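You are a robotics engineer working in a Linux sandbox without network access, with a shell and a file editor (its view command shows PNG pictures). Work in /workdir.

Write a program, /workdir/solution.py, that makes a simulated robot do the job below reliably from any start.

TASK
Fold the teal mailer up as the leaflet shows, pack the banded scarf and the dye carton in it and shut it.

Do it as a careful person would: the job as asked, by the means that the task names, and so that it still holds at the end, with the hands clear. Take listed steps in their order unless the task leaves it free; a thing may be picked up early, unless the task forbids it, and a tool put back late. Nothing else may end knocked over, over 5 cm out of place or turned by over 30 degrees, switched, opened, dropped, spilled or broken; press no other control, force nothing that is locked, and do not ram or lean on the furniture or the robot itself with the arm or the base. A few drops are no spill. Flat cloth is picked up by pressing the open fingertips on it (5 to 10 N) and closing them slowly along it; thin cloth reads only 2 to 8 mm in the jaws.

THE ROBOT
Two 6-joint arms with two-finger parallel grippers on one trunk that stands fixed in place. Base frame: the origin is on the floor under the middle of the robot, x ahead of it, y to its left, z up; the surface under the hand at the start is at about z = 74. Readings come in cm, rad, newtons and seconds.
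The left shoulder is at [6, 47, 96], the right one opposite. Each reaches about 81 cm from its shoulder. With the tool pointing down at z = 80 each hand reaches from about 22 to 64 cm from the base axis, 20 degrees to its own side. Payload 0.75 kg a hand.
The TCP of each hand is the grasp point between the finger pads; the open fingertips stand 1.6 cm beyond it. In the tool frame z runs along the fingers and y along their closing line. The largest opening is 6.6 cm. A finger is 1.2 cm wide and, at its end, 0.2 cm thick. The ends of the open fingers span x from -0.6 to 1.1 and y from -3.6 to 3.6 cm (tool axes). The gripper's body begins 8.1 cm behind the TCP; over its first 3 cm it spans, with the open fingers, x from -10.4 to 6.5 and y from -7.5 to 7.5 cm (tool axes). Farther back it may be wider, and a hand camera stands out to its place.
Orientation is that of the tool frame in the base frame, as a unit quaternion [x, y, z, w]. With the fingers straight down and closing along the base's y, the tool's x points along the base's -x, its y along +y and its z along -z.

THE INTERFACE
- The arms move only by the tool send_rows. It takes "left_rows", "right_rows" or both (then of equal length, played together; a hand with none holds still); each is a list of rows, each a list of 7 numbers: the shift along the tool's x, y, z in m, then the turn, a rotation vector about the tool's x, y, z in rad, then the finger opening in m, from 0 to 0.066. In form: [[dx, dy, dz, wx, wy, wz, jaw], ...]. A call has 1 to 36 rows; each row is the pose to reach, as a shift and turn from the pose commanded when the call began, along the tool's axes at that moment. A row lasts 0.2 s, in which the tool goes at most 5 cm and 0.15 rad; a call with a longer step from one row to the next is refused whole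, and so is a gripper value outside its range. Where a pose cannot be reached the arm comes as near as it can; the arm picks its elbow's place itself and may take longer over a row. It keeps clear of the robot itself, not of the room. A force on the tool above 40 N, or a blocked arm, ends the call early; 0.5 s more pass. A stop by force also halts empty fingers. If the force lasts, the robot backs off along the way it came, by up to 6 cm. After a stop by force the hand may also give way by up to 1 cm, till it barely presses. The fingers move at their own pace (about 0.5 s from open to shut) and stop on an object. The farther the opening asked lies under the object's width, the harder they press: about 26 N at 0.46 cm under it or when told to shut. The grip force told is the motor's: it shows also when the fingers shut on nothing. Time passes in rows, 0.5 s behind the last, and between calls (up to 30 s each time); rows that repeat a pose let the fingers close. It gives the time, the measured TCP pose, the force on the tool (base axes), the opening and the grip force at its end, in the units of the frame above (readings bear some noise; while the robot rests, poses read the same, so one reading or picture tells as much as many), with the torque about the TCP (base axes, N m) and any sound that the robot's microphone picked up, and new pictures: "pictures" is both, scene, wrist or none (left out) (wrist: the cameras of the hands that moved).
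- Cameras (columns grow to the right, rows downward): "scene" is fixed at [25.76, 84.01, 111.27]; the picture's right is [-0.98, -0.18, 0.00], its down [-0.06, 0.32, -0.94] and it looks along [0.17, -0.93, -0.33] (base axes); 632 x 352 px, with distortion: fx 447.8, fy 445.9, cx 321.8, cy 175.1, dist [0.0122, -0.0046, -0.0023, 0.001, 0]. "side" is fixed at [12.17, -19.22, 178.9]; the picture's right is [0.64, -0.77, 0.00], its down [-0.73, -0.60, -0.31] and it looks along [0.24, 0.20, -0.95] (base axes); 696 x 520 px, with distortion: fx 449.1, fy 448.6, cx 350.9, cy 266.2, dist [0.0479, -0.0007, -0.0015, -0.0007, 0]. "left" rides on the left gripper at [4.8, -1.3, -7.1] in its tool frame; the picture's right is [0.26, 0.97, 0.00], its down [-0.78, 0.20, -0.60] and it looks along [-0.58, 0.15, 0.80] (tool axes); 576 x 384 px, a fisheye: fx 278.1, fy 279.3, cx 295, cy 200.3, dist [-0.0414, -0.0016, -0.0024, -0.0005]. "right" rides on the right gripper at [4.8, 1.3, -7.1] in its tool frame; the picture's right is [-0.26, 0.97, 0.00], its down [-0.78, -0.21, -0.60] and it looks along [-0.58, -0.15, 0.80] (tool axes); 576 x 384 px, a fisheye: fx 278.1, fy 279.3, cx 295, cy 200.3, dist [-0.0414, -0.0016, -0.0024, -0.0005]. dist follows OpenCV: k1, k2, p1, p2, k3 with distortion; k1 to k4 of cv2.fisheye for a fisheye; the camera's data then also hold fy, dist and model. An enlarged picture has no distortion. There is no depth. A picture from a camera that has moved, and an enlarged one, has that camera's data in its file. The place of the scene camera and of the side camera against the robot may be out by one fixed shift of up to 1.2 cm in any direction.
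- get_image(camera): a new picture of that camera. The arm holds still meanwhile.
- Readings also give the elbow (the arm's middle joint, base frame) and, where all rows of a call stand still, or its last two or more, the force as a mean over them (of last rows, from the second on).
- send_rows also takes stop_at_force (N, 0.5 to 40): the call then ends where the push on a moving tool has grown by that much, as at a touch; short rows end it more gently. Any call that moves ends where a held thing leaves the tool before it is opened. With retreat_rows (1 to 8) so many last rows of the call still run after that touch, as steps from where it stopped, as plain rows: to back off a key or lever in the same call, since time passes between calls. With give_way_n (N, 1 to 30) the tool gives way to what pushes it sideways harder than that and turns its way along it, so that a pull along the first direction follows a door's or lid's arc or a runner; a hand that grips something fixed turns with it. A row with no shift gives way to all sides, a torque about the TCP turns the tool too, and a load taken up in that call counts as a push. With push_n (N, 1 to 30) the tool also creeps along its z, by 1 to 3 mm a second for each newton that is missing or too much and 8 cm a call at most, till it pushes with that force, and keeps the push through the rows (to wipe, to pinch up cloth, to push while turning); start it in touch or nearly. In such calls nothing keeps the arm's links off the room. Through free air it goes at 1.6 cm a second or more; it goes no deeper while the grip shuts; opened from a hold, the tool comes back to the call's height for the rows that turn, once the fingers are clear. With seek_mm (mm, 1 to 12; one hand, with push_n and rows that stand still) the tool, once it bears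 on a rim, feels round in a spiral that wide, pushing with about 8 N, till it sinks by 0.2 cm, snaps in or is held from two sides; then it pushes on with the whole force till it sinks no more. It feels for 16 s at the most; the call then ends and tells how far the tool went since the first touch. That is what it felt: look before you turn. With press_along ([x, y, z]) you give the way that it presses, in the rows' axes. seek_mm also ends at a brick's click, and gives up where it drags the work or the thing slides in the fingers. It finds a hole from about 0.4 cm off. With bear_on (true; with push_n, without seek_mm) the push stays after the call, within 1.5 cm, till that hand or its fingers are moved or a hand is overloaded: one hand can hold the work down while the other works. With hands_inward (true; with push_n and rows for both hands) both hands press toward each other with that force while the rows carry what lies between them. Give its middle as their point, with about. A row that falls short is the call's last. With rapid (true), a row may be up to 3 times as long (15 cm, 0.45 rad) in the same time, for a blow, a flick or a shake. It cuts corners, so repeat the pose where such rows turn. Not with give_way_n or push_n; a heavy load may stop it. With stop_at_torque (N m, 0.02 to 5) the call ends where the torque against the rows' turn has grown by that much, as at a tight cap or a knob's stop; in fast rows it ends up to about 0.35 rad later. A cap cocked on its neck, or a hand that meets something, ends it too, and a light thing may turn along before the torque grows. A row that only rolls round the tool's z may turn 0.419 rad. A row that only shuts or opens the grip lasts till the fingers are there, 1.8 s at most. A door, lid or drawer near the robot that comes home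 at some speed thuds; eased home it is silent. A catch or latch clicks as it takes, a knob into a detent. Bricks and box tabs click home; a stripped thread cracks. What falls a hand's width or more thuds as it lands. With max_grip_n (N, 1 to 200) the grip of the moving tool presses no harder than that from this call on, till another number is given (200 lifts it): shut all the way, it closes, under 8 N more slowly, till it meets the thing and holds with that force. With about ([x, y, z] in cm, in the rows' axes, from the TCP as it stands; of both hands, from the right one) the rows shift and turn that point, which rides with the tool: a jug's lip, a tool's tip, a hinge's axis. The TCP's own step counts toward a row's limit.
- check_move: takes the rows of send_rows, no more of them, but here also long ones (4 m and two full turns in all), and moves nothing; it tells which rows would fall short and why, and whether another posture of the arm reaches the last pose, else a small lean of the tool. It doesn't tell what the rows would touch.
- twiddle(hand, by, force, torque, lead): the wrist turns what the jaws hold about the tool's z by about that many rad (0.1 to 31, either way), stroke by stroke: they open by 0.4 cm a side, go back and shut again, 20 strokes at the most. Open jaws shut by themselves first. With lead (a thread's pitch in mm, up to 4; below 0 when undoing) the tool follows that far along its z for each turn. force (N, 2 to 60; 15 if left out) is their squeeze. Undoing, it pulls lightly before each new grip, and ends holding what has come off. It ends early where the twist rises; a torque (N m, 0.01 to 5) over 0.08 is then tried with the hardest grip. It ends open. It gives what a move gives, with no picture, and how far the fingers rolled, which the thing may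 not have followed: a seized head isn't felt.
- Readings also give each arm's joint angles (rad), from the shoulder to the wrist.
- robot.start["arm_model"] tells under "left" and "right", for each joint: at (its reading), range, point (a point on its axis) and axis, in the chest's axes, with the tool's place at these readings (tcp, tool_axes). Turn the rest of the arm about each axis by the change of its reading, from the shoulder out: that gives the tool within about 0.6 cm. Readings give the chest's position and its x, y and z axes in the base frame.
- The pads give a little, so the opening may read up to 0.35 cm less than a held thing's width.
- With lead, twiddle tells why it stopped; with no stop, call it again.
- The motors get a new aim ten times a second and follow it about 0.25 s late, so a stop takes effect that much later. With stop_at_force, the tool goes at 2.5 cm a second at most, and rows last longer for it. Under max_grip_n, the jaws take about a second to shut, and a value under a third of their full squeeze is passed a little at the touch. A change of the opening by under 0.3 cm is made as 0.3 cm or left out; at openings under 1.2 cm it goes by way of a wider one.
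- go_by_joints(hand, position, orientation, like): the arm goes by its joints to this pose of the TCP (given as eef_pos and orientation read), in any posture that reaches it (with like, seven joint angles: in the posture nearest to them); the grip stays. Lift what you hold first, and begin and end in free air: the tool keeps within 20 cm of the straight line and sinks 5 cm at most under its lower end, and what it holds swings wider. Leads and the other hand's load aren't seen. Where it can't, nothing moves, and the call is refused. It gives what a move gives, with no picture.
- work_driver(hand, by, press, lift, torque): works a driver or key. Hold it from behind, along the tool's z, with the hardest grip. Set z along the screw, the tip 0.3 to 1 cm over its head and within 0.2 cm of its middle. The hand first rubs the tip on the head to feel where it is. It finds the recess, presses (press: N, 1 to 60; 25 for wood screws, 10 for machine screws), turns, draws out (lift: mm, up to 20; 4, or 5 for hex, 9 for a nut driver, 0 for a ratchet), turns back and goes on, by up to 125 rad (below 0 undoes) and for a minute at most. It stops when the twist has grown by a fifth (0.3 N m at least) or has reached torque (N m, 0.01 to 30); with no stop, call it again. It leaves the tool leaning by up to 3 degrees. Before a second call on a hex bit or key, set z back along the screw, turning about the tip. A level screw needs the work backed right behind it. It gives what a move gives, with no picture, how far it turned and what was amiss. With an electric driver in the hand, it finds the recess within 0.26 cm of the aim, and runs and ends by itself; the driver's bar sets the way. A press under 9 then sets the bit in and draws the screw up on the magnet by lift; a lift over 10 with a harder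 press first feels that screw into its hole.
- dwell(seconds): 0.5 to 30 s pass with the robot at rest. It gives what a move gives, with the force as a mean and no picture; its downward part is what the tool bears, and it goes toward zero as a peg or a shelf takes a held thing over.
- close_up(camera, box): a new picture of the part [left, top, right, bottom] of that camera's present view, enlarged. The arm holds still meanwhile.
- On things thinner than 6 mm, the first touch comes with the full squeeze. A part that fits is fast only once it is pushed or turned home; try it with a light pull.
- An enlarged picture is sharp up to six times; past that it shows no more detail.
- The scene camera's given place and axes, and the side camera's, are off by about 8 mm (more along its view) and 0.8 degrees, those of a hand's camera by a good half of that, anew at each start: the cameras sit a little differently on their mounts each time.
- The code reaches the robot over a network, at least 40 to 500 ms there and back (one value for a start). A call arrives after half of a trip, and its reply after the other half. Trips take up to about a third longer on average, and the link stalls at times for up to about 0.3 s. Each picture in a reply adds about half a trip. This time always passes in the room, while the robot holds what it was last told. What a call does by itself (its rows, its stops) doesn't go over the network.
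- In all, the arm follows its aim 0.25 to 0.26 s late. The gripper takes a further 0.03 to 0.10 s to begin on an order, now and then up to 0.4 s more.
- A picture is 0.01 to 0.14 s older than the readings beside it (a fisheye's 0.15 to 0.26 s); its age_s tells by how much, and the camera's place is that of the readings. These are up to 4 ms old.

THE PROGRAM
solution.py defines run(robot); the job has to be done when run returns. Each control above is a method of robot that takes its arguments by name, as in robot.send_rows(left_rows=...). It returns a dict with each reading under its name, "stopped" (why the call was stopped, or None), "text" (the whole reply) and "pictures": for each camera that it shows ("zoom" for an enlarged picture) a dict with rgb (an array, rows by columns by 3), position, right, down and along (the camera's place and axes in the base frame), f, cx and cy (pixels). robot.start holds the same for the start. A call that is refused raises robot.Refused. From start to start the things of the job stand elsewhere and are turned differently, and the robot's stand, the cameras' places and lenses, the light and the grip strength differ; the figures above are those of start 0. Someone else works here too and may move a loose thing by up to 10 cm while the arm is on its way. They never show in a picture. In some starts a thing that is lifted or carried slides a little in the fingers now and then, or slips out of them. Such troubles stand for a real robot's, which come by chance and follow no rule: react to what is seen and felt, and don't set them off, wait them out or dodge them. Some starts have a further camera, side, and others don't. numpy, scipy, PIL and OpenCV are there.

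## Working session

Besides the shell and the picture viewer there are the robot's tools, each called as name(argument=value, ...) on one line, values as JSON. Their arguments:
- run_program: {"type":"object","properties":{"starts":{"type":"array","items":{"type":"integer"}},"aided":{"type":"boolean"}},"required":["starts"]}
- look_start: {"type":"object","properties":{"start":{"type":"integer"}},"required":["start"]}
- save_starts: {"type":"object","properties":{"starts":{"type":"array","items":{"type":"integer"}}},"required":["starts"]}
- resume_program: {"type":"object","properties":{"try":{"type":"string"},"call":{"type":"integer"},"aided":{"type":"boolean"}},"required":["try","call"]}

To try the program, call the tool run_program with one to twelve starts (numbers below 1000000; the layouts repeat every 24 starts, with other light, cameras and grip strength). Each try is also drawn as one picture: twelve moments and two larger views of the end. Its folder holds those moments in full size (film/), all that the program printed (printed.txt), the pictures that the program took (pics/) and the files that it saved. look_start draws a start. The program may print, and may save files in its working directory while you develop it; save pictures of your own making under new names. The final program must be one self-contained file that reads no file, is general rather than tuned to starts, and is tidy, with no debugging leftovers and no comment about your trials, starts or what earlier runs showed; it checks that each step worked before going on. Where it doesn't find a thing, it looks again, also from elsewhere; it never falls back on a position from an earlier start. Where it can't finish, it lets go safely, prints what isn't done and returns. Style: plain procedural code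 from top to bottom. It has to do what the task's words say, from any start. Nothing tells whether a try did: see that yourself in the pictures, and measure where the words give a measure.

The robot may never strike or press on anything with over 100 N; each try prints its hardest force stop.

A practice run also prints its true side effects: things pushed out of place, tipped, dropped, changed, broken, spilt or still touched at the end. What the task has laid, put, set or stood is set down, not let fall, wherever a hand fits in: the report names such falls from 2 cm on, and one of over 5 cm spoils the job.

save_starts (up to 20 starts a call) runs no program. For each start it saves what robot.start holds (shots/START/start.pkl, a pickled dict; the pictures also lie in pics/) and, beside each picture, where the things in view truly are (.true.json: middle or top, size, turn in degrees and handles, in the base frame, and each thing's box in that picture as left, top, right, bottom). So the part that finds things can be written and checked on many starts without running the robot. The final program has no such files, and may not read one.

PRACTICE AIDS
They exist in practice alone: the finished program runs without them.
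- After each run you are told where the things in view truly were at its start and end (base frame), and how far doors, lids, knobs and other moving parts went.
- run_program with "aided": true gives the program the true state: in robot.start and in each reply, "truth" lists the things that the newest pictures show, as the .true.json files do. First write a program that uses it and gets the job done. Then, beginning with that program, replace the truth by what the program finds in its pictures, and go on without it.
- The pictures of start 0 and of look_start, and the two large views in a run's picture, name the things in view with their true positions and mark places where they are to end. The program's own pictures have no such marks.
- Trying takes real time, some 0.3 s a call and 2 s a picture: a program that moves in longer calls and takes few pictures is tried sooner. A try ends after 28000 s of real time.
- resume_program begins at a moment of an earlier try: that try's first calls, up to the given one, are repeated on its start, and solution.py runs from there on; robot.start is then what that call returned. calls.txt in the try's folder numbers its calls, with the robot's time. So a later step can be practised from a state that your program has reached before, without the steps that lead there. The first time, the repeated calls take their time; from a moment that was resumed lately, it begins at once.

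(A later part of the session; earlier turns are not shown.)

```bash
cd /workdir && ls && ls runs exp src && cat src/a_head.py src/b_arm.py
```

```text
an1.py
an2.py
an3.py
an4.py
build.sh
cal20.pkl
chk.py
d1.py
dry.py
exp
fing.py
geo0.py
kin.py
last.sh
lib0.py
map0.py
model.py
outl.py
pics
poses.pkl
rect0.py
runs
shots
solution.py
src
start0
summ.py
exp:
e1.py
e2.py
e3.py
e4.py
e5.py
e6.py
e7.py
e8.py

runs:
003_start0
004_start17
005_start20
006_start7
007_start7
008_start7
009_start7
010_start7
011_start7
012_start7
013_start7
014_start7
015_start7
016_start7
017_start7

src:
a_head.py
b_arm.py
c_model.py
d_cal.py
x_dev.py
"""Folds a roll-end tuck-top mailer, packs a scarf and a dye carton in it and shuts it. Lengths are in cm."""
from types import SimpleNamespace

import cv2
import numpy as np
from scipy.ndimage import map_coordinates
from scipy.spatial.transform import Rotation

HANDS = ("left", "right")
SIDE = {"left": -1, "right": 1}
TABLE = 74.0
UP = np.array([0.0, 0.0, 1.0])
OPEN = 6.6

W = SimpleNamespace(robot=None, arm={}, pose=None, angle={}, reply=None)


# ---------------------------------------------------------------- geometry

def unit(v):
    v = np.asarray(v, float)
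    return v / np.linalg.norm(v)


def turn(v):
    """Rotation matrix of a rotation vector."""
    a = np.sqrt(v[0] * v[0] + v[1] * v[1] + v[2] * v[2])
    if a < 1e-12:
        return np.eye(3)
    k = np.array([[0, -v[2], v[1]], [v[2], 0, -v[0]], [-v[1], v[0], 0]]) / a
    return np.eye(3) + np.sin(a) * k + (1 - np.cos(a)) * k @ k


def turn_of(matrix):
    return Rotation.from_matrix(matrix).as_rotvec()


def about(axis, degrees):
    return turn(unit(axis) * np.radians(degrees))


def project(cam, points):
    d = (np.asarray(points) - cam["position"]) @ cam["R"]
    x, y, z = d[..., 0], d[..., 1], d[..., 2]
    k = cam.get("dist", np.zeros(5))
    if cam.get("model") == "fisheye":
        r = np.hypot(x, y) + 1e-9
        t = np.arctan2(r, z)
        t2 = np.minimum(t, 1.6) ** 2
        s = t * (1 + t2 * (k[0] + t2 * (k[1] + t2 * (k[2] + t2 * k[3])))) / r
        u, v = x * s, y * s
    else:
        z = np.maximum(z, 1e-3)
        x, y = x / z, y / z
        r2 = np.minimum(x * x + y * y, 2)
        s = 1 + r2 * (k[0] + r2 * (k[1] + r2 * k[4]))
        u = x * s + 2 * k[2] * x * y + k[3] * (r2 + 2 * x * x)
        v = y * s + k[2] * (r2 + 2 * y * y) + 2 * k[3] * x * y
    return np.stack([cam["cx"] + cam["f"] * u, cam["cy"] + cam.get("fy", cam["f"]) * v], -1)


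def camera_of(picture):
    u, _, vt = np.linalg.svd(np.array([picture["right"], picture["down"], picture["along"]], float).T)
    return dict(picture, R=u @ vt, position=np.array(picture["position"], float))


def nudged(cam, d):
    return dict(cam, position=cam["position"] + d[:3], R=turn(d[3:]) @ cam["R"])


def sample(image, uv):
    return map_coordinates(image, [uv[..., 1], uv[..., 0]], order=1, mode="nearest")


# ---------------------------------------------------------------- the arms

JOINTS = [0, 1, 3, 4, 5, 6]
FRICTION = np.array([0.003, 0.017, 0.007, 0.003, 0.003, 0.005])
BACKLASH = np.radians([0.22, 0.2, 0.25, 0.4, 0.25, 0.8])


def make_arm(start, hand):
    model = start["arm_model"][hand]
    chest = np.array(start["chest position"], float).round(1)
    axes = np.array(model["axis"])[JOINTS]
    return SimpleNamespace(
        q0=np.array(model["at"])[JOINTS], point=np.array(model["point"])[JOINTS] + chest,
        axis=axes / np.linalg.norm(axes, axis=1)[:, None], range=np.array(model["range"])[JOINTS],
        tcp=np.array(model["tcp"]) + chest, tool=Rotation.from_matrix(np.array(model["tool_axes"]).T).as_matrix(),
        q=np.array(start[hand + "_joint angles"])[JOINTS], offset=np.zeros(6), slack=np.zeros(6), bias=np.zeros(6),
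        friction=FRICTION.copy(), jaw=start[hand + "_grip_width"], mount=None, goal=None,
        command=(np.array(start[hand + "_eef_pos"]), Rotation.from_quat(start[hand + "_orientation"]).as_matrix()))


def forward(arm, q):
    """TCP position, tool axes, Jacobian and joint places at the joint angles q."""
    rot, shift, axes, points = np.eye(3), np.zeros(3), [], []
    for i in range(6):
        axes.append(rot @ arm.axis[i])
        points.append(rot @ arm.point[i] + shift)
        step = turn(arm.axis[i] * (q[i] - arm.q0[i]))
        shift = shift + rot @ (arm.point[i] - step @ arm.point[i])
        rot = rot @ step
    p, axes, points = rot @ arm.tcp + shift, np.array(axes), np.array(points)
    return p, rot @ arm.tool, np.vstack([np.cross(axes, p - points).T, axes.T]), points


def inverse(arm, p, rot, q):
    q = np.array(q, float)
    for _ in range(60):
        p1, r1, jac, _ = forward(arm, q)
        miss = np.r_[p - p1, turn_of(rot @ r1.T) * 20]
        if np.linalg.norm(miss) < 2e-3:
            break
        jac[3:] *= 20
        d = np.linalg.solve(jac.T @ jac + 0.05 * np.eye(6), jac.T @ miss)
        q = np.clip(q + d * min(1, 0.3 / np.abs(d).max()), arm.range[:, 0] + 0.03, arm.range[:, 1] - 0.03)
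    return q, np.linalg.norm(miss)


def true_joints(arm):
    return arm.q + arm.offset + arm.slack


def tool_pose(hand):
    return forward(W.arm[hand], true_joints(W.arm[hand]))[:2]


def take_readings(reply):
    W.reply = reply
    for hand, arm in W.arm.items():
        q = np.array(reply[hand + "_joint angles"])[JOINTS]
        step = q - arm.q
        if np.abs(step).max() > 0.0025:
            arm.slack = np.clip(arm.slack - step, -BACKLASH, BACKLASH)
        arm.q = q


def densify(arm, path, speed, spin):
    """Rows of (position, axes, jaw) from the arm's last goal through the path's poses."""
    rows, (p0, r0), jaw0 = [], arm.goal, arm.jaw
    for p, rot, jaw in path:
        jaw = jaw0 if jaw is None else jaw
        w = turn_of(rot @ r0.T)
        n = int(max(1, np.ceil(np.linalg.norm(p - p0) / speed), np.ceil(np.linalg.norm(w) / spin)))
        rows += [(p0 + (p - p0) * k / n, turn(w * k / n) @ r0, jaw0 + (jaw - jaw0) * k / n) for k in range(1, n + 1)]
        p0, r0, jaw0 = p, rot, jaw
    return rows


def motor_rows(arm, rows):
    """The poses to command so that the links, which trail by friction and backlash, follow the rows."""
    band = arm.friction + BACKLASH
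    last = true_joints(arm)
    sent = inverse(arm, *arm.command, arm.q)[0]
    lead = np.clip(sent + arm.offset - arm.bias - last, -band, band)
    out, before = [], arm.command
    for p, rot, jaw in rows:
        q, miss = inverse(arm, p, rot, last)
        if miss > 0.3:
            raise Stuck(f"a pose is out of reach ({np.degrees(q).round()})")
        lead = np.clip(lead + 5 * (q - last), -band, band)
        last = q
        p1, r1 = forward(arm, q - arm.offset + arm.bias + lead)[:2]
        w = turn_of(r1 @ before[1].T)
        n = int(max(1, np.ceil(np.linalg.norm(p1 - before[0]) / 4.9), np.ceil(np.linalg.norm(w) / 0.147)))
        out += [(before[0] + (p1 - before[0]) * k / n, turn(w * k / n) @ before[1], jaw) for k in range(1, n + 1)]
        before = (p1, r1)
    return out, last


def play(paths, speed=3.0, spin=0.11, hold=0, free=False, **options):
    """Moves the hands along paths of true poses. In free air the miss at the end refines the motor model."""
    plans = {hand: motor_rows(W.arm[hand], densify(W.arm[hand], path, speed, spin)) for hand, path in paths.items()}
    before = {hand: true_joints(W.arm[hand]) for hand in paths}
    count = max(len(rows) for rows, _ in plans.values()) + hold
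    pictures = options.pop("pictures", None)
    for first in range(0, count, 36):
        call = dict(options)
        for hand, (rows, _) in plans.items():
            arm = W.arm[hand]
            part = [rows[min(k, len(rows) - 1)] for k in range(first, min(first + 36, count))]
            p0, r0 = arm.command
            call[hand + "_rows"] = [[*(r0.T @ (p - p0) / 100).tolist(), *turn_of(r0.T @ rot).tolist(), jaw / 100]
                                    for p, rot, jaw in part]
            arm.command, arm.jaw = part[-1][:2], part[-1][2]
        if pictures and first + 36 >= count:
            call["pictures"] = pictures
        take_readings(W.robot.send_rows(**call))
        if W.reply["stopped"]:
            break
    for hand, (_, q) in plans.items():
        arm = W.arm[hand]
        arm.goal = paths[hand][-1][:2]
        if W.reply["stopped"]:
            arm.command = forward(arm, arm.q + arm.bias)[:2]
            arm.goal = tool_pose(hand)
        elif free:
            arm.bias += 0.5 * np.clip(q - true_joints(arm), -0.03, 0.03) * (np.abs(q - before[hand]) > 0.01)
    return W.reply


class Stuck(Exception):
    """The job cannot go on."""
```

```bash
cd /workdir && cat src/c_model.py src/d_cal.py src/x_dev.py
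```

```text
# ---------------------------------------------------------------- the mailer
# Its frame: origin in the middle of the bottom, x to the right side wall, y to the lid.

HALF = 0.15


def mirrored(half):
    return half + [(-x, y) for x, y in half[::-1]]


def make_panels():
    """name: (parent, point on the crease, direction of the crease, outline in the flat blank)"""
    ear = [(9.0, 5.97), (13.76, 5.97), (14.17, 6.4), (14.17, 10.09), (11.68, 11.49), (9.0, 11.66)]
    notch = [(0.0, -10.8), (0.55, -10.94), (0.95, -11.33), (1.1, -11.86)]
    corner = [(7.7, 26.28), (7.55, 27.05), (7.09, 27.78), (6.33, 28.29), (5.62, 28.44)]
    wing = [(8.22, 12.23), (9.02, 12.32), (9.9, 12.68), (10.76, 13.27), (11.76, 14.26), (12.65, 15.39),
            (13.52, 16.78), (13.52, 20.25), (8.22, 22.13)]
    panels = {
        "base": (None, None, None, mirrored([(9.33, -5.65), (9.33, 5.65)])),
        "front": ("base", (0, -5.65), (-1, 0), mirrored(notch + [(9.0, -11.86), (9.0, -5.65)])[:-1]),
        "back": ("base", (0, 5.65), (1, 0), mirrored([(9.0, 5.65), (9.0, 11.96)])),
        "lid": ("back", (0, 11.96), (1, 0), mirrored([(8.22, 11.96), (8.22, 22.86)])),
        "tuck": ("lid", (0, 22.86), (1, 0), mirrored([(7.7, 22.86)] + corner))}
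    for hand, s in SIDE.items():
        for name, parent, x, outline in (
                ("outer", "base", 9.33, [(9.33, -5.75), (15.63, -5.75), (15.63, 5.75), (9.33, 5.75)]),
                ("top", hand + " outer", 15.63, [(15.63, -5.33), (16.3, -5.32), (16.3, 5.32), (15.63, 5.33)]),
                ("inner", hand + " top", 16.3, [(16.3, -5.32), (22.3, -5.03), (22.3, 5.03), (16.3, 5.32)]),
                ("front ear", "front", 9.0, [(x, -y) for x, y in ear[::-1]]),
                ("back ear", "back", 9.0, ear),
                ("wing", "lid", 8.22, wing)):
            panels[hand + " " + name] = (parent, (s * x, 0), (0, -s), [(s * a, b) for a, b in outline][::s])
    return panels


PANELS = make_panels()
SLOTS = [[(x - 0.25, y - 1.2), (x - 0.25, y + 1.2), (x + 0.25, y + 1.2), (x + 0.25, y - 1.2)]
         for x in (-8.65, 8.65) for y in (-2.96, 2.96)]


def mailer_axes(pose=None):
    return about(UP, np.degrees((W.pose if pose is None else pose)[2]))


def in_world(points, pose=None):
    """Base-frame place of points given in the mailer's frame, with z from the table."""
    pose = W.pose if pose is None else pose
    return np.asarray(points, float) @ mailer_axes(pose).T + [pose[0], pose[1], TABLE]


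def in_mailer(points):
    return (np.asarray(points, float) - [W.pose[0], W.pose[1], TABLE]) @ mailer_axes()


def panel_frames(angle):
    """For each panel, the turn and shift that take it from the flat blank to its place at these crease angles."""
    frames = {}
    for name, (parent, point, direction, _) in PANELS.items():
        rot, shift = frames.get(parent, (np.eye(3), np.zeros(3)))
        if parent and angle.get(name, 0):
            step, pivot = about([*direction, 0], angle[name]), np.array([*point, HALF])
            rot, shift = rot @ step, shift + rot @ (pivot - step @ pivot)
        frames[name] = rot, shift
    return frames


def on_panel(name, point, angle):
    rot, shift = panel_frames(angle)[name]
    return rot @ point + shift


def flat_outline():
    """Points on the cut edges of the flat blank's upper face, and the outward normals there."""
    outlines = [np.array(p[3], np.float32) for p in PANELS.values()]
    points, normals = [], []
    for i, outline in enumerate(outlines + [np.array(s) for s in SLOTS]):
        for a, b in zip(outline, np.roll(outline, -1, 0)):
            length = np.linalg.norm(b - a)
            normal = np.array([b[1] - a[1], a[0] - b[0]]) / length
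            for s in np.arange(0.2, length - 0.19, 0.25) if length > 0.6 else []:
                q = a + (b - a) * s / length
                on_tab = abs(q[0]) > 22.2 and 1.6 < abs(q[1]) < 4.3
                beside = tuple(map(float, q + 0.08 * normal))
                joined = i < len(outlines) and any(cv2.pointPolygonTest(o, beside, False) >= 0 for o in outlines)
                if not on_tab and not joined:
                    points.append([*q, 2 * HALF])
                    normals.append([*normal, 0])
    return np.array(points), np.array(normals)


FLAT_POINTS, FLAT_NORMALS = flat_outline()


# ---------------------------------------------------------------- seeing the fingers and the flat blank

def finger_corners(jaw, s):
    """Corners of the last 3.2 cm of a finger in the tool frame: four at its end, four behind."""
    y = jaw / 2
    return np.array([(0.87, y, 1.6), (0.87, y + 0.21, 1.6), (-0.11, y + 0.21, 1.6), (-0.11, y, 1.6),
                     (1.52, y + 0.31, -1.6), (1.52, y + 1.57, -1.6), (-1.25, y + 1.57, -1.6),
                     (-1.25, y + 0.31, -1.6)]) * [1, s, 1]


def finger_silhouette(jaw, eye):
    """Points on the fingers' outline as seen from eye, with the edge's direction and the way out of the finger."""
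    faces = [(0, 1, 2, 3), (0, 1, 5, 4), (1, 2, 6, 5), (2, 3, 7, 6), (3, 0, 4, 7)]
    found = []
    for s in (1, -1):
        c = finger_corners(jaw, s)
        facing = []
        for f in faces:
            n = np.cross(c[f[2]] - c[f[0]], c[f[3]] - c[f[1]])
            facing.append(n @ (c[f[0]] - c.mean(0)) * (n @ (eye - c[f[0]])) > 0)
        for i in range(5):
            for j in range(i):
                ends = c[sorted(set(faces[i]) & set(faces[j]))]
                if len(ends) == 2 and facing[i] != facing[j] and np.linalg.norm(ends[1] - ends[0]) > 0.5:
                    along = unit(ends[1] - ends[0])
                    found += [(p, along, unit(p - c.mean(0)))
                              for p in np.linspace(ends[0] + 0.15 * along, ends[1] - 0.15 * along, 12)]
    return [np.array(a) for a in zip(*found)]


def edge_normals(cam, points, along, outward):
    uv = project(cam, points)
    n = (project(cam, points + 0.02 * along) - uv)[:, ::-1] * [1, -1]
    n /= np.linalg.norm(n, axis=1)[:, None] + 1e-9
    return uv, n * np.sign(np.sum(n * (project(cam, points + 0.02 * outward) - uv), 1))[:, None]


def find_drop(image, uv, normal, reach, ratio):
    """Where, within reach pixels along each normal, the image falls most steeply to under ratio of its value."""
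    steps = np.arange(-reach - 3, reach + 3.1, 0.5)
    profile = sample(image, uv[:, None] + steps[None, :, None] * normal[:, None])
    fall = profile[:, :-4] - profile[:, 4:]
    score = fall[:, 4:-4] * (profile[:, 10:-2] < ratio * profile[:, :-12]) / (1 + (steps[6:-6] / reach) ** 2)
    k, i = score.argmax(1) + 4, np.arange(len(uv))
    a, b, c = fall[i, k - 1], fall[i, k], fall[i, k + 1]
    shift = steps[k + 2] + np.clip(0.25 * (a - c) / np.minimum(a - 2 * b + c, -1e-3), -0.5, 0.5)
    return uv + shift[:, None] * normal, score.max(1)


def align_camera(cam, points, seen, normal, weight, scale, stiffness, home=None):
    """Moves the camera so that the points fall on the edges seen. Gives it, the misses and the information matrix."""
    for _ in range(3):
        miss = np.sum((project(cam, points) - seen) * normal, 1)
        jac = np.array([np.sum((project(nudged(cam, d), points) - seen) * normal, 1) - miss
                        for d in np.eye(6) * 1e-4]).T / 1e-4
        w = weight / (1 + (miss / scale) ** 2)
        info = jac.T @ (jac * w[:, None])
        away = np.r_[cam["position"] - home["position"], turn_of(cam["R"] @ home["R"].T)] if home else np.zeros(6)
        cam = nudged(cam, -np.linalg.solve(info + np.diag(stiffness), jac.T @ (w * miss) + stiffness * away))
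    return cam, miss, info


def fit_mount(reply, hand):
    """The hand camera's true place in the tool frame, from the fingers in its picture."""
    home = camera_of(reply["pictures"][hand])
    rot = Rotation.from_quat(reply[hand + "_orientation"]).as_matrix()
    home.update(position=rot.T @ (home["position"] - reply[hand + "_eef_pos"]), R=rot.T @ home["R"])
    bright = cv2.GaussianBlur(home["rgb"][..., 1].astype(np.float32), (0, 0), 0.6)
    cam = home
    for reach in (30, 25, 15, 8, 4, 3, 2):
        points, along, outward = finger_silhouette(reply[hand + "_grip_width"], cam["position"])
        uv, normal = edge_normals(cam, points, along, outward)
        seen, score = find_drop(bright, uv, -normal, reach, 0.65)
        cam, miss, _ = align_camera(cam, points, seen, normal, score > 12, reach / 4,
                                    np.array([0.25, 0.25, 0.25, 1e4, 1e4, 1e4]), home)
    return cam["position"], cam["R"], np.mean((np.abs(miss) < 0.8) & (score > 12))


def hand_camera(hand, picture):
    p, rot = tool_pose(hand)
    place, axes = W.arm[hand].mount
    return dict(picture, position=p + rot @ place, R=rot @ axes)


def fit_flat(cam, pose, reaches=(30, 20, 12, 8, 5, 3, 3)):
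    """The camera's true place against the flat blank, how many edge points agree, and the information matrix."""
    rgb = cv2.GaussianBlur(cam["rgb"].astype(np.float32), (0, 0), 0.7)
    teal, bright = np.clip(rgb[..., 1] - rgb[..., 0], 0, None), rgb.max(2)
    points, outward = in_world(FLAT_POINTS, pose), FLAT_NORMALS @ mailer_axes(pose).T
    for reach in reaches:
        uv, normal = edge_normals(cam, points, np.cross(UP, outward), outward)
        seen, score = find_drop(teal, uv, normal, reach, 0.45)
        good = ((score > 10) & (seen > 3).all(1) & (seen < np.array(teal.shape[::-1]) - 4).all(1)
                & (sample(bright, seen + 7 * normal) > 60))
        cam, miss, info = align_camera(cam, points, seen, normal, good, reach / 5, np.array([5, 5, 5, 500, 500, 500.0]))
    return cam, int((good & (np.abs(miss) < 1)).sum()), info


import pickle, json, time
np.set_printoptions(precision=2, suppress=True, linewidth=200)
def frame(along, closing):
    z = unit(along); y = unit(np.asarray(closing, float) - z * (z @ np.asarray(closing, float)))
    return np.array([np.cross(y, z), y, z]).T
def lean(az, tilt, housing):
    """tool tilted from vertical toward azimuth az (mailer frame); its housing faces azimuth housing"""
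    return about([np.sin(np.radians(az)), -np.cos(np.radians(az)), 0], tilt) @ about(UP, housing) @ np.diag([-1.0, 1, -1])
def mir(h, az): return az if h == 'left' else 180 - az
def at(p, R, jaw, point=None, s=0):
    point = np.array([0.38, s * (jaw / 2 + 0.1), 1.6]) if point is None else np.asarray(point)
    Rw = mailer_axes() @ R
    return (in_world(p) - Rw @ point, Rw, jaw)
def tip(h, s=0):
    p, R = tool_pose(h)
    return in_mailer(p + R @ np.array([0.38, s * (W.reply[h + '_grip_width'] / 2 + 0.1), 1.6]))
def truth(r=None):
    r = r or W.reply
    return {t['name'].replace('teal mailer ', ''): t for t in r.get('truth', [])}
def tpose(r=None):
    T = truth(r); m = T['teal mailer']; a = np.radians(m['yaw'])
    for n, sg in (('back wall', 1), ('front wall', -1)):
        if n in T:
            d = (np.array(T[n]['pivot']) - m['centre']) * sg; b = np.arctan2(d[1], d[0]) - np.pi / 2
            a = a + np.pi * np.round((b - a) / np.pi); break
    if 'left outer wall' in T and 'right outer wall' in T:
        d = np.array(T['right outer wall']['pivot']) - T['left outer wall']['pivot']; a = np.arctan2(d[1], d[0])
    return np.array([m['centre'][0], m['centre'][1], a])
def short(n): return ''.join(w[0] for w in n.split()) if ' ' in n else n
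def tstr(r=None):
    T = truth(r)
    s = ' '.join(f"{short(n)}={t['now']:.0f}" for n, t in sorted(T.items()) if 'now' in t and abs(t['now']) > 0.5)
    if 'teal mailer' in T:
        m = T['teal mailer']; s += f" | M {in_mailer(m['centre'])} yaw {(m['yaw']-np.degrees(W.pose[2])+90)%180-90:.0f} tilt {m.get('tilt')}"
    return s
def say(tag, h=None, s=0):
    o = f"[{W.reply['clock']:.0f}] {tag}"
    for hh in ([h] if h else HANDS): o += f" {hh[0]}:tip {tip(hh, s)} F {mailer_axes().T @ np.array(W.reply[hh + '_force'])} g {W.reply[hh+'_grip_width']}"
    print(o, tstr(), ('STOP ' + W.reply['stopped'][:90]) if W.reply['stopped'] else '', W.reply.get('sound', '') )
def zoom(name, P, rad, cam='scene'):
    c = camera_of(W.cams[cam]); P = in_world(P); u = project(c, P); s = rad * c['f'] / np.linalg.norm(P - c['position']); H, Wd = c['rgb'].shape[:2]
    r = W.robot.close_up(camera=cam, box=[float(max(0, u[0] - s * Wd / H)), float(max(0, u[1] - s)), float(min(Wd, u[0] + s * Wd / H)), float(min(H, u[1] + s))])
    cv2.imwrite('z_' + name + '.png', r['pictures']['zoom']['rgb'][:, :, ::-1]); return r
def save_state(name):
    st = {k: v for k, v in vars(W).items() if k not in ('robot',)}
    pickle.dump(st, open(name + '.state', 'wb')); print('STATE', name, 'clock', W.reply['clock'])
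def load_state(robot, path):
    vars(W).update(pickle.load(open(path, 'rb'))); W.robot = robot
def dev_begin(robot):
    W.robot = robot; W.reply = robot.start; W.cams = robot.start['pictures']
    W.pose = tpose(robot.start)
    for h in HANDS:
        arm = W.arm[h] = make_arm(robot.start, h)
        m = fit_mount(robot.start, h); arm.mount = m[:2]; print(h, 'mount', m[0], m[2])
    for h in HANDS:
        p = [36.0, -SIDE[h] * 22.0, 96.0]
        take_readings(robot.go_by_joints(hand=h, position=p, orientation=[0, 1, 0, 0]))
        W.arm[h].command = W.arm[h].goal = (np.array(p), np.diag([-1.0, 1, -1]))
def dev_calibrate(views):
    from scipy.optimize import least_squares
    data = {h: [] for h in HANDS}
    for v in views:
        r = play({h: [at(*v[h], OPEN)] for h in v}, hold=2, free=True, pictures='wrist')
        for h in v:
            arm = W.arm[h]; c0 = hand_camera(h, r['pictures'][h])
            c, n, info = max((fit_flat(nudged(c0, np.r_[0, 0, 0, np.random.randn(3) * 0.04 * (k > 0)]), W.pose) for k in range(4 if len(data[h]) < 2 else 1)), key=lambda o: o[1])
            pe = c['position'] - c['R'] @ arm.mount[1].T @ arm.mount[0]
            if n: print(h, n, 'pred err', pe - tool_pose(h)[0], 'track err', tool_pose(h)[0] - arm.goal[0], 'bias', np.degrees(arm.bias))
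            if n > 120: data[h].append((arm.q.copy(), arm.slack.copy(), pe, c['R'] @ arm.mount[1].T))
            def f(x):
                o = []
                for q, sl, p, R in data[h]:
                    p1, R1 = forward(arm, q + sl + x)[:2]; o.append(np.r_[p1 - p, turn_of(R1 @ R.T) * 10])
                return np.r_[np.ravel(o), x * 3]
            arm.offset = least_squares(f, arm.offset).x
    print({h: np.degrees(W.arm[h].offset) for h in HANDS})
    return data

def std_cal():
    V=[((14,2,14),30,5,90),((10,-2,9),-20,25,40),((14,2,8),90,25,30),((11,-3,10),-60,20,-20),((13,-2,7),-20,30,70),((13,2,7),30,10,10),((14,0,6),100,20,80)]
    return dev_calibrate([{h:((SIDE[h]*p[0],p[1],p[2]), lean(mir(h,az),t,mir(h,ho))) for h in HANDS} for p,az,t,ho in V])
LOG=[]
_take=take_readings
def take_readings(reply):
    _take(reply); LOG.append(({h:(a.command,a.offset.copy(),a.bias.copy()) for h,a in W.arm.items()},{k:v for k,v in reply.items() if k not in('pictures','text')}))
def peek(tag,h=None,s=0,cam='scene'):
    r=W.robot.get_image(camera=cam); W.reply=dict(W.reply,truth=r.get('truth',[])); say(tag,h,s)
def hold_down(h,force):
    arm=W.arm[h]; d=arm.command[1].T@(-UP)
    take_readings(W.robot.send_rows(**{h+'_rows':[[0,0,0,0,0,0,arm.jaw/100]]*5},push_n=force,press_along=d.tolist(),bear_on=True))
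def low_finger(R): return -1 if R[2,1]>0 else 1
X_=np.array([1.,0,0])
def look(tag,h='left',s=1,upd=True,cams=None):
    tr=[]
    for c in cams or [h]: tr+=W.robot.get_image(camera=c).get('truth',[])
    W.reply=dict(W.reply,truth=tr); say(tag+f" gf {W.reply[h+'_finger_force']}",h,s)
    if upd and 'teal mailer' in truth():
        p=tpose(); p[2]=W.pose[2]+(p[2]-W.pose[2]+np.pi/2)%np.pi-np.pi/2; W.pose[:]=p
def page(phi,x,r,dive,yaw,lag,jaw,gap=0):
    R=about(X_,phi)@about(UP,-yaw)@lean(0,90-dive,90)@about(UP,-lag)
    return at(np.array([x,5.65,0.15])+about(X_,phi)@np.array([0,r,-0.25-gap]),R,jaw,s=1)
def hold(h,xy,R,jaw=OPEN,over=0.5):
    play({h:[at((*xy,3),R,jaw)]},free=True); play({h:[at((*xy,0.9),R,jaw)]},free=True,speed=1)
    play({h:[at((*xy,0.3-over),R,jaw)]},speed=0.4); say('hold',h,1); print('     other tip',tip(h,-1))
```

```bash
cd /workdir && cat exp/e8.py chk.py build.sh; ls runs/017_start7 runs/017_start7/*/ | head -60
```

```text
def run(robot):
  try:
    load_state(robot,'/workdir/runs/009_start7/cal.state'); take_readings(robot.start)
    h='left'; Y=17.8; L=lean(0,12,90)
    play({h:[at((-14,Y,4),L,OPEN,s=1)]},free=True)
    hold('right',(19.5,0),lean(160,18,160)); look('held')
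    def arc(a,r): return (-8.22-r*np.cos(np.radians(a)),Y,0.02+r*np.sin(np.radians(a)))
    play({h:[at(arc(0,5.8)+UP,L,OPEN,s=1)]},free=True,speed=1.5)
    play({h:[at(arc(0,5.8)-0.15*UP,L,OPEN,s=1)]},speed=0.4); say('down',h,1)
    def sq(p): return (*at(p,L,5.7,s=1)[:2],4.3)
    play({h:[sq(arc(0,5.4)-0.05*UP)]},hold=3,max_grip_n=6); say(f"closed {W.reply['left_finger_force']}",h,1)
    play({h:[sq(arc(a,5.35)) for a in range(5,41,5)]},speed=0.6); look('lifted',upd=False)
    play({h:[at(arc(35,7),L,OPEN,s=1)]},max_grip_n=200); look('released')
    save_state('a')
    play({h:[page(0,-15,12,33,0,0,OPEN,-0.8)]},free=True); 
    play({h:[page(0,-12,12,33,0,0,OPEN,-0.45),page(0,-8.8,12,33,0,0,OPEN,-0.45)]},speed=1); look('root',upd=False)
    P=[(10,-7.3,11.5,25,5,0),(25,-7,10,10,10,0),(45,-7,8.5,0,15,0),(70,-7,7,-8,15,5),(90,-7,6.2,-12,15,15),(120,-7,5.5,-25,15,35),(145,-7,5.3,-35,15,50)]
    for k,p in enumerate(P):
        play({h:[page(*p,OPEN)]},speed=1.5); look(str(p[0]),upd=False,cams=['scene'])
    robot.dwell(seconds=3)
    play({h:[page(*p,OPEN) for p in P[:3:-1]]+[page(85,-7,6.2,-5,15,10,OPEN,3)]},speed=1.5); look('back',upd=False,cams=['scene'])
    play({h:[page(85,-17,9,-5,15,10,OPEN,3)]},speed=2); look('out',cams=['left','scene'])
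    save_state('end')
  finally: pickle.dump((robot.start,LOG),open('log.pkl','wb'))
"""offline clearance + IK checker"""
import numpy as np, cv2, pickle, types, glob
from scipy.spatial import cKDTree
def load(extra=''):
    S=types.ModuleType('S'); exec(''.join(open(f).read() for f in sorted(glob.glob('/workdir/src/*.py')))+extra,S.__dict__); return S
def loft(secs,step=0.45):
    P=[]
    for (z0,*a),(z1,*b) in zip(secs,secs[1:]):
        for t in np.linspace(0,1,int(abs(z1-z0)/step)+2):
            x0,x1,y0,y1=np.array(a)*(1-t)+np.array(b)*t; z=z0+(z1-z0)*t
            xs=np.linspace(x0,x1,int((x1-x0)/step)+2); ys=np.linspace(y0,y1,int((y1-y0)/step)+2)
            P+=[(x,y,z) for i,x in enumerate(xs) for j,y in enumerate(ys) if t in(0,1) or i in(0,len(xs)-1) or j in(0,len(ys)-1)]
    return np.array(P)
FING=loft([(1.6,-0.11,0.87,0,0.21),(-2.3,-1.5,1.66,0.38,1.87),(-3.6,-2.0,2.9,0.5,2.3),(-4.9,-2.5,2.9,0.6,2.4),(-5.4,-1.9,2.0,0.65,2.3),(-8.1,-1.9,2.0,0.9,2.2)],0.35)
BODY={'rail':loft([(-8.1,-2.4,3.2,-7.3,7.3),(-10,-2.4,3.2,-7.3,7.3)],0.6),'motor':loft([(-10,-2.8,2.5,-2.2,2.2),(-21,-2.8,2.5,-2.5,2.5)],0.8),
 'housing':loft([(-9.0,-10.2,-7,-2.6,2.6),(-11,-10.4,-4.5,-2.6,2.6),(-13.5,-7,-2.8,-2.6,2.6)],0.7),'cam':loft([(-6.4,4.6,6.5,-2.3,2.3),(-8.6,3.2,6.5,-2.3,2.3)],0.6)}
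def parts(p,R,jaw):
    d={k:v@R.T+p for k,v in BODY.items()}
    for s in (1,-1): d['f+' if s>0 else 'f-']=((FING+[0,jaw/2,0])*[1,s,1])@R.T+p
    return d
_SDF={}
def sdf(S,name):
    if name not in _SDF:
        m=np.zeros((1000,1000),'u1'); cv2.fillPoly(m,[np.round((np.array(S.PANELS[name][3])+50)*10).astype('i4')],1)
        _SDF[name]=(cv2.distanceTransform(1-m,cv2.DIST_L2,0)-cv2.distanceTransform(m,cv2.DIST_L2,0))/10
    return _SDF[name]
def panel_dist(S,pts,name,fr):
    R,t=fr[name]; q=(pts-t)@R; ij=np.clip(np.round((q[:,:2]+50)*10).astype(int),0,999); d=sdf(S,name)[ij[:,1],ij[:,0]]; h=np.abs(q[:,2]-0.15)-0.15
    return np.where((d<0)&(h<0),np.maximum(d,h),np.hypot(np.maximum(d,0),np.maximum(h,0))).min()
def report(S,pose,angle,other=None,lim=0.8,flim=0.25):
    P=parts(*pose); fr=S.panel_frames(angle); out=[]
    for k,v in P.items():
        m=S.in_mailer(v); L=flim if k[0]=='f' else lim
        if m[:,2].min()<L and k[0]!='f': out.append(f'{k}/table {m[:,2].min():.1f}')
        b=np.hypot(np.maximum(v[:,0]-18,0),np.maximum(v[:,2]-83,0)).min()
        if b<2.5: out.append(f'{k}/bench {b:.1f}')
        for n in S.PANELS:
            d=panel_dist(S,m,n,fr)
            if d<L: out.append(f'{k}/{S.short(n)} {d:.1f}')
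    if other is not None:
        d=cKDTree(np.vstack(list(parts(*other).values()))).query(np.vstack(list(P.values()))[::3])[0].min()
        if d<4: out.append(f'HAND {d:.1f}')
    return ', '.join(out)
def draw(S,poses,angle,views=((0,89),(200,25),(-90,0),(180,0)),sc=7,size=(330,260),centre=(0,3,5)):
    fr=S.panel_frames(angle); ims=[]
    for az,el in views:
        az,el=np.radians([az if el<89 else -90,el]); e=np.array([np.cos(az)*np.cos(el),np.sin(az)*np.cos(el),np.sin(el)]); r=S.unit(np.cross([0,0,1],e)); u=np.cross(e,r)
        pr=lambda X:np.round(np.c_[size[0]/2+sc*(X-centre)@r,size[1]/2-sc*(X-centre)@u]).astype('i4')
        im=np.full((size[1],size[0],3),255,'u1')
        for pose in poses:
            for k,v in parts(*pose).items(): cv2.polylines(im,[cv2.convexHull(pr(S.in_mailer(v)))],True,(0,0,200) if k[0]=='f' else (90,90,90))
        for n,(R,t) in fr.items():
            o=np.array(S.PANELS[n][3]); cv2.polylines(im,[pr(np.c_[o,np.full(len(o),0.15)]@R.T+t)],True,(150,130,0))
        ims.append(im)
    return np.hstack(ims)
def setup(S,start=7,pose=(34,17,-90)):
    st=pickle.load(open(f'/workdir/shots/{start}/start.pkl','rb'))
    for h in S.HANDS: S.W.arm[h]=S.make_arm(st,h); S.W.arm[h].q=S.inverse(S.W.arm[h],np.array([36,-S.SIDE[h]*22,96.]),np.diag([-1.,1,-1]),S.W.arm[h].q)[0]; S.W.arm[h].goal=S.tool_pose(h)
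    S.W.pose=np.array([pose[0],pose[1],np.radians(pose[2])])
def walk(S,h,items,other=None,quiet=False):
    arm=S.W.arm[h]
    for tag,pose,angle in items:
        m5=9;dq=0;em=0
        for p,R,j in S.densify(arm,[pose],2,0.1):
            q,e=S.inverse(arm,p,R,arm.q); dq=max(dq,abs(q-arm.q).max()); m5=min(m5,abs(q[4])); arm.q=q; em=max(em,e)
        arm.goal=pose[:2]; arm.jaw=pose[2]
        print(f'{h[0]} {tag:8s}',np.degrees(q).round().astype(int),f'q5>{np.degrees(m5):.0f} dq {np.degrees(dq):.0f}',f'MISS {em:.1f}' if em>0.05 else '',report(S,pose,angle,other))
#!/bin/bash
# usage: build.sh exp.py
cd /workdir; cat src/[a-w]_*.py src/x_dev.py $1 > solution.py; python3 -c "import ast;ast.parse(open('solution.py').read())"
runs/017_start7:
a.state
calls.txt
end.state
film
film.png
log.pkl
pics
printed.txt
solution.py

runs/017_start7/film/:
00_24s.png
01_30s.png
02_42s.png
03_48s.png
04_50s.png
05_54s.png
06_55s.png
07_58s.png
08_60s.png
09_66s.png
10_69s.png
11_69s.png

runs/017_start7/pics/:
014_left.json
014_left.png
014_right.json
014_right.png
021_left.json
021_left.png
027_left.json
027_left.png
029_left.json
029_left.png
033_left.json
033_left.png
035_scene.json
035_scene.png
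037_scene.json
037_scene.png
039_scene.json
039_scene.png
041_scene.json
041_scene.png
043_scene.json
043_scene.png
045_scene.json
045_scene.png
047_scene.json
047_scene.png
051_scene.json
051_scene.png
053_left.json
053_left.png
054_scene.json
054_scene.png
```

View /workdir/runs/017_start7/film.png

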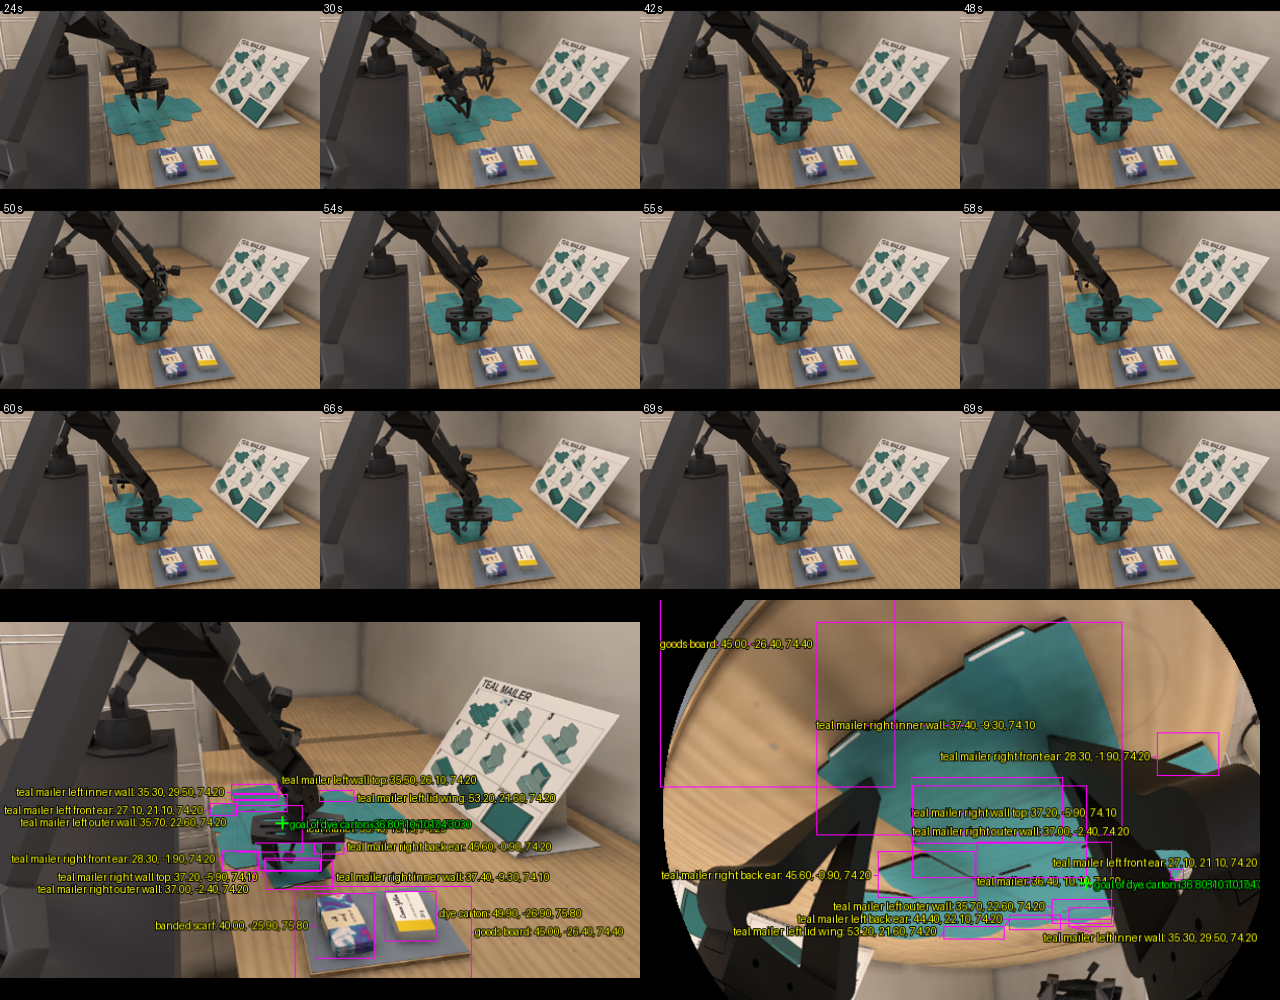

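View /workdir/runs/017_start7/pics/021_left.png

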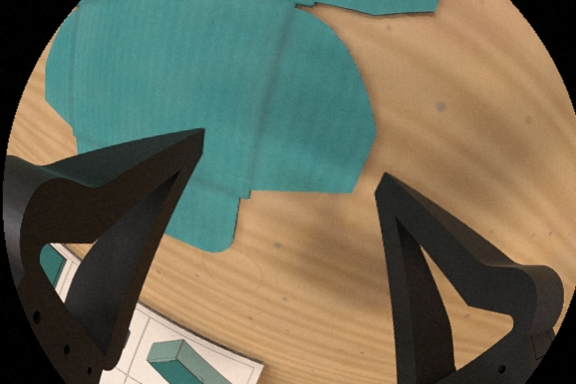

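```bash
cd /workdir && cat runs/017_start7/printed.txt | cut -c1-260 | head -30; cat runs/017_start7/calls.txt | cut -c1-150 | sed -n 8,30p
```

```text
[35] hold r:tip [18.2  -3.    0.49] F [ 8.27 -8.75 11.9 ] g 6.6  | M [-0.09  0.11  0.2 ] yaw -0 tilt 0  
     other tip [20.53  3.38  0.52]
[35] held gf 0.2 l:tip [-14.18  17.77   3.59] F [-6.02 -8.07  1.9 ] g 6.6  | M [-0.09  0.11  0.2 ] yaw -0 tilt 0  
[38] down l:tip [-14.05  17.85   0.41] F [-0.78  1.56 17.1 ] g 6.6  | M [-0.1   0.01  0.2 ] yaw -0 tilt 0  
[39] closed 2.0 l:tip [-13.55  18.1    0.57] F [-5.12 -0.12 11.8 ] g 4.96  | M [-0.08  0.21  0.2 ] yaw -0 tilt 0  
[42] lifted gf 0.1 l:tip [-11.8   17.67   3.01] F [-1.07 -0.92 -6.3 ] g 4.43  | M [-0.08  0.21  0.2 ] yaw -0 tilt 0  
[43] released gf 0.1 l:tip [-14.15  17.62   3.51] F [ 7.85 12.35 -4.9 ] g 6.6  | M [-0.08  0.21  0.2 ] yaw -0 tilt 0  
STATE a clock 43.3
[48] root gf 0.1 l:tip [-8.86 17.81  0.57] F [-5.83 -9.54  6.1 ] g 6.6  | M [0.01 0.2  0.2 ] yaw -1 tilt 0  
[50] 10 gf 0.1 l:tip [-7.3  16.92  1.48] F [ 4.08 10.36 -9.  ] g 6.6  | M [-0.09  0.21  0.2 ] yaw -1 tilt 0  
[52] 25 gf 0.0 l:tip [-7.01 15.07  4.06] F [1.85 2.29 2.7 ] g 6.6  | M [-0.09  0.21  0.2 ] yaw -1 tilt 0  
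[53] 45 gf 0.0 l:tip [-7.01 12.03  5.7 ] F [ 2.17 10.28 -8.  ] g 6.6  | M [-0.09  0.21  0.2 ] yaw -1 tilt 0  
[55] 70 gf 0.1 l:tip [-6.94  8.37  6.64] F [ 1.41  7.93 -8.1 ] g 6.6  | M [-0.09  0.21  0.2 ] yaw -1 tilt 0  
[57] 90 gf 0.0 l:tip [-6.87  5.95  6.47] F [ 2.07  8.78 -8.8 ] g 6.6  | M [-0.09  0.21  0.2 ] yaw -1 tilt 0  
[58] 120 gf 0.0 l:tip [-6.93  3.33  5.25] F [ 3.    7.72 -8.  ] g 6.6  | M [-0.09  0.21  0.2 ] yaw -1 tilt 0  
[60] 145 gf 0.1 l:tip [-6.76  1.66  3.74] F [ 3.    7.72 -7.9 ] g 6.6  | M [-0.09  0.21  0.2 ] yaw -1 tilt 0  
[66] back gf 0.0 l:tip [-7.03  9.6   5.96] F [-2.47 -7.16  6.9 ] g 6.6  | M [-0.08  0.31  0.2 ] yaw -1 tilt 0  
[68] out gf 0.0 l:tip [-16.87   9.8    8.92] F [ 1.89  7.49 -8.1 ] g 6.6  | M [-0.08  0.31  0.2 ] yaw -1 tilt 0  
STATE end clock 68.5
8 23.9 s send_rows
9 27.7 s send_rows
10 30.0 s send_rows
11 32.7 s send_rows
12 34.0 s send_rows
13 35.3 s send_rows
14 35.5 s get_image
15 36.6 s send_rows
16 37.9 s send_rows
17 39.4 s send_rows
18 41.7 s send_rows
19 41.9 s get_image
20 43.3 s send_rows
21 43.5 s get_image
22 45.9 s send_rows
23 48.2 s send_rows
24 48.4 s get_image
25 49.9 s send_rows
26 50.1 s get_image
27 51.6 s send_rows
28 51.8 s get_image
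29 53.4 s send_rows
30 53.6 s get_image
```

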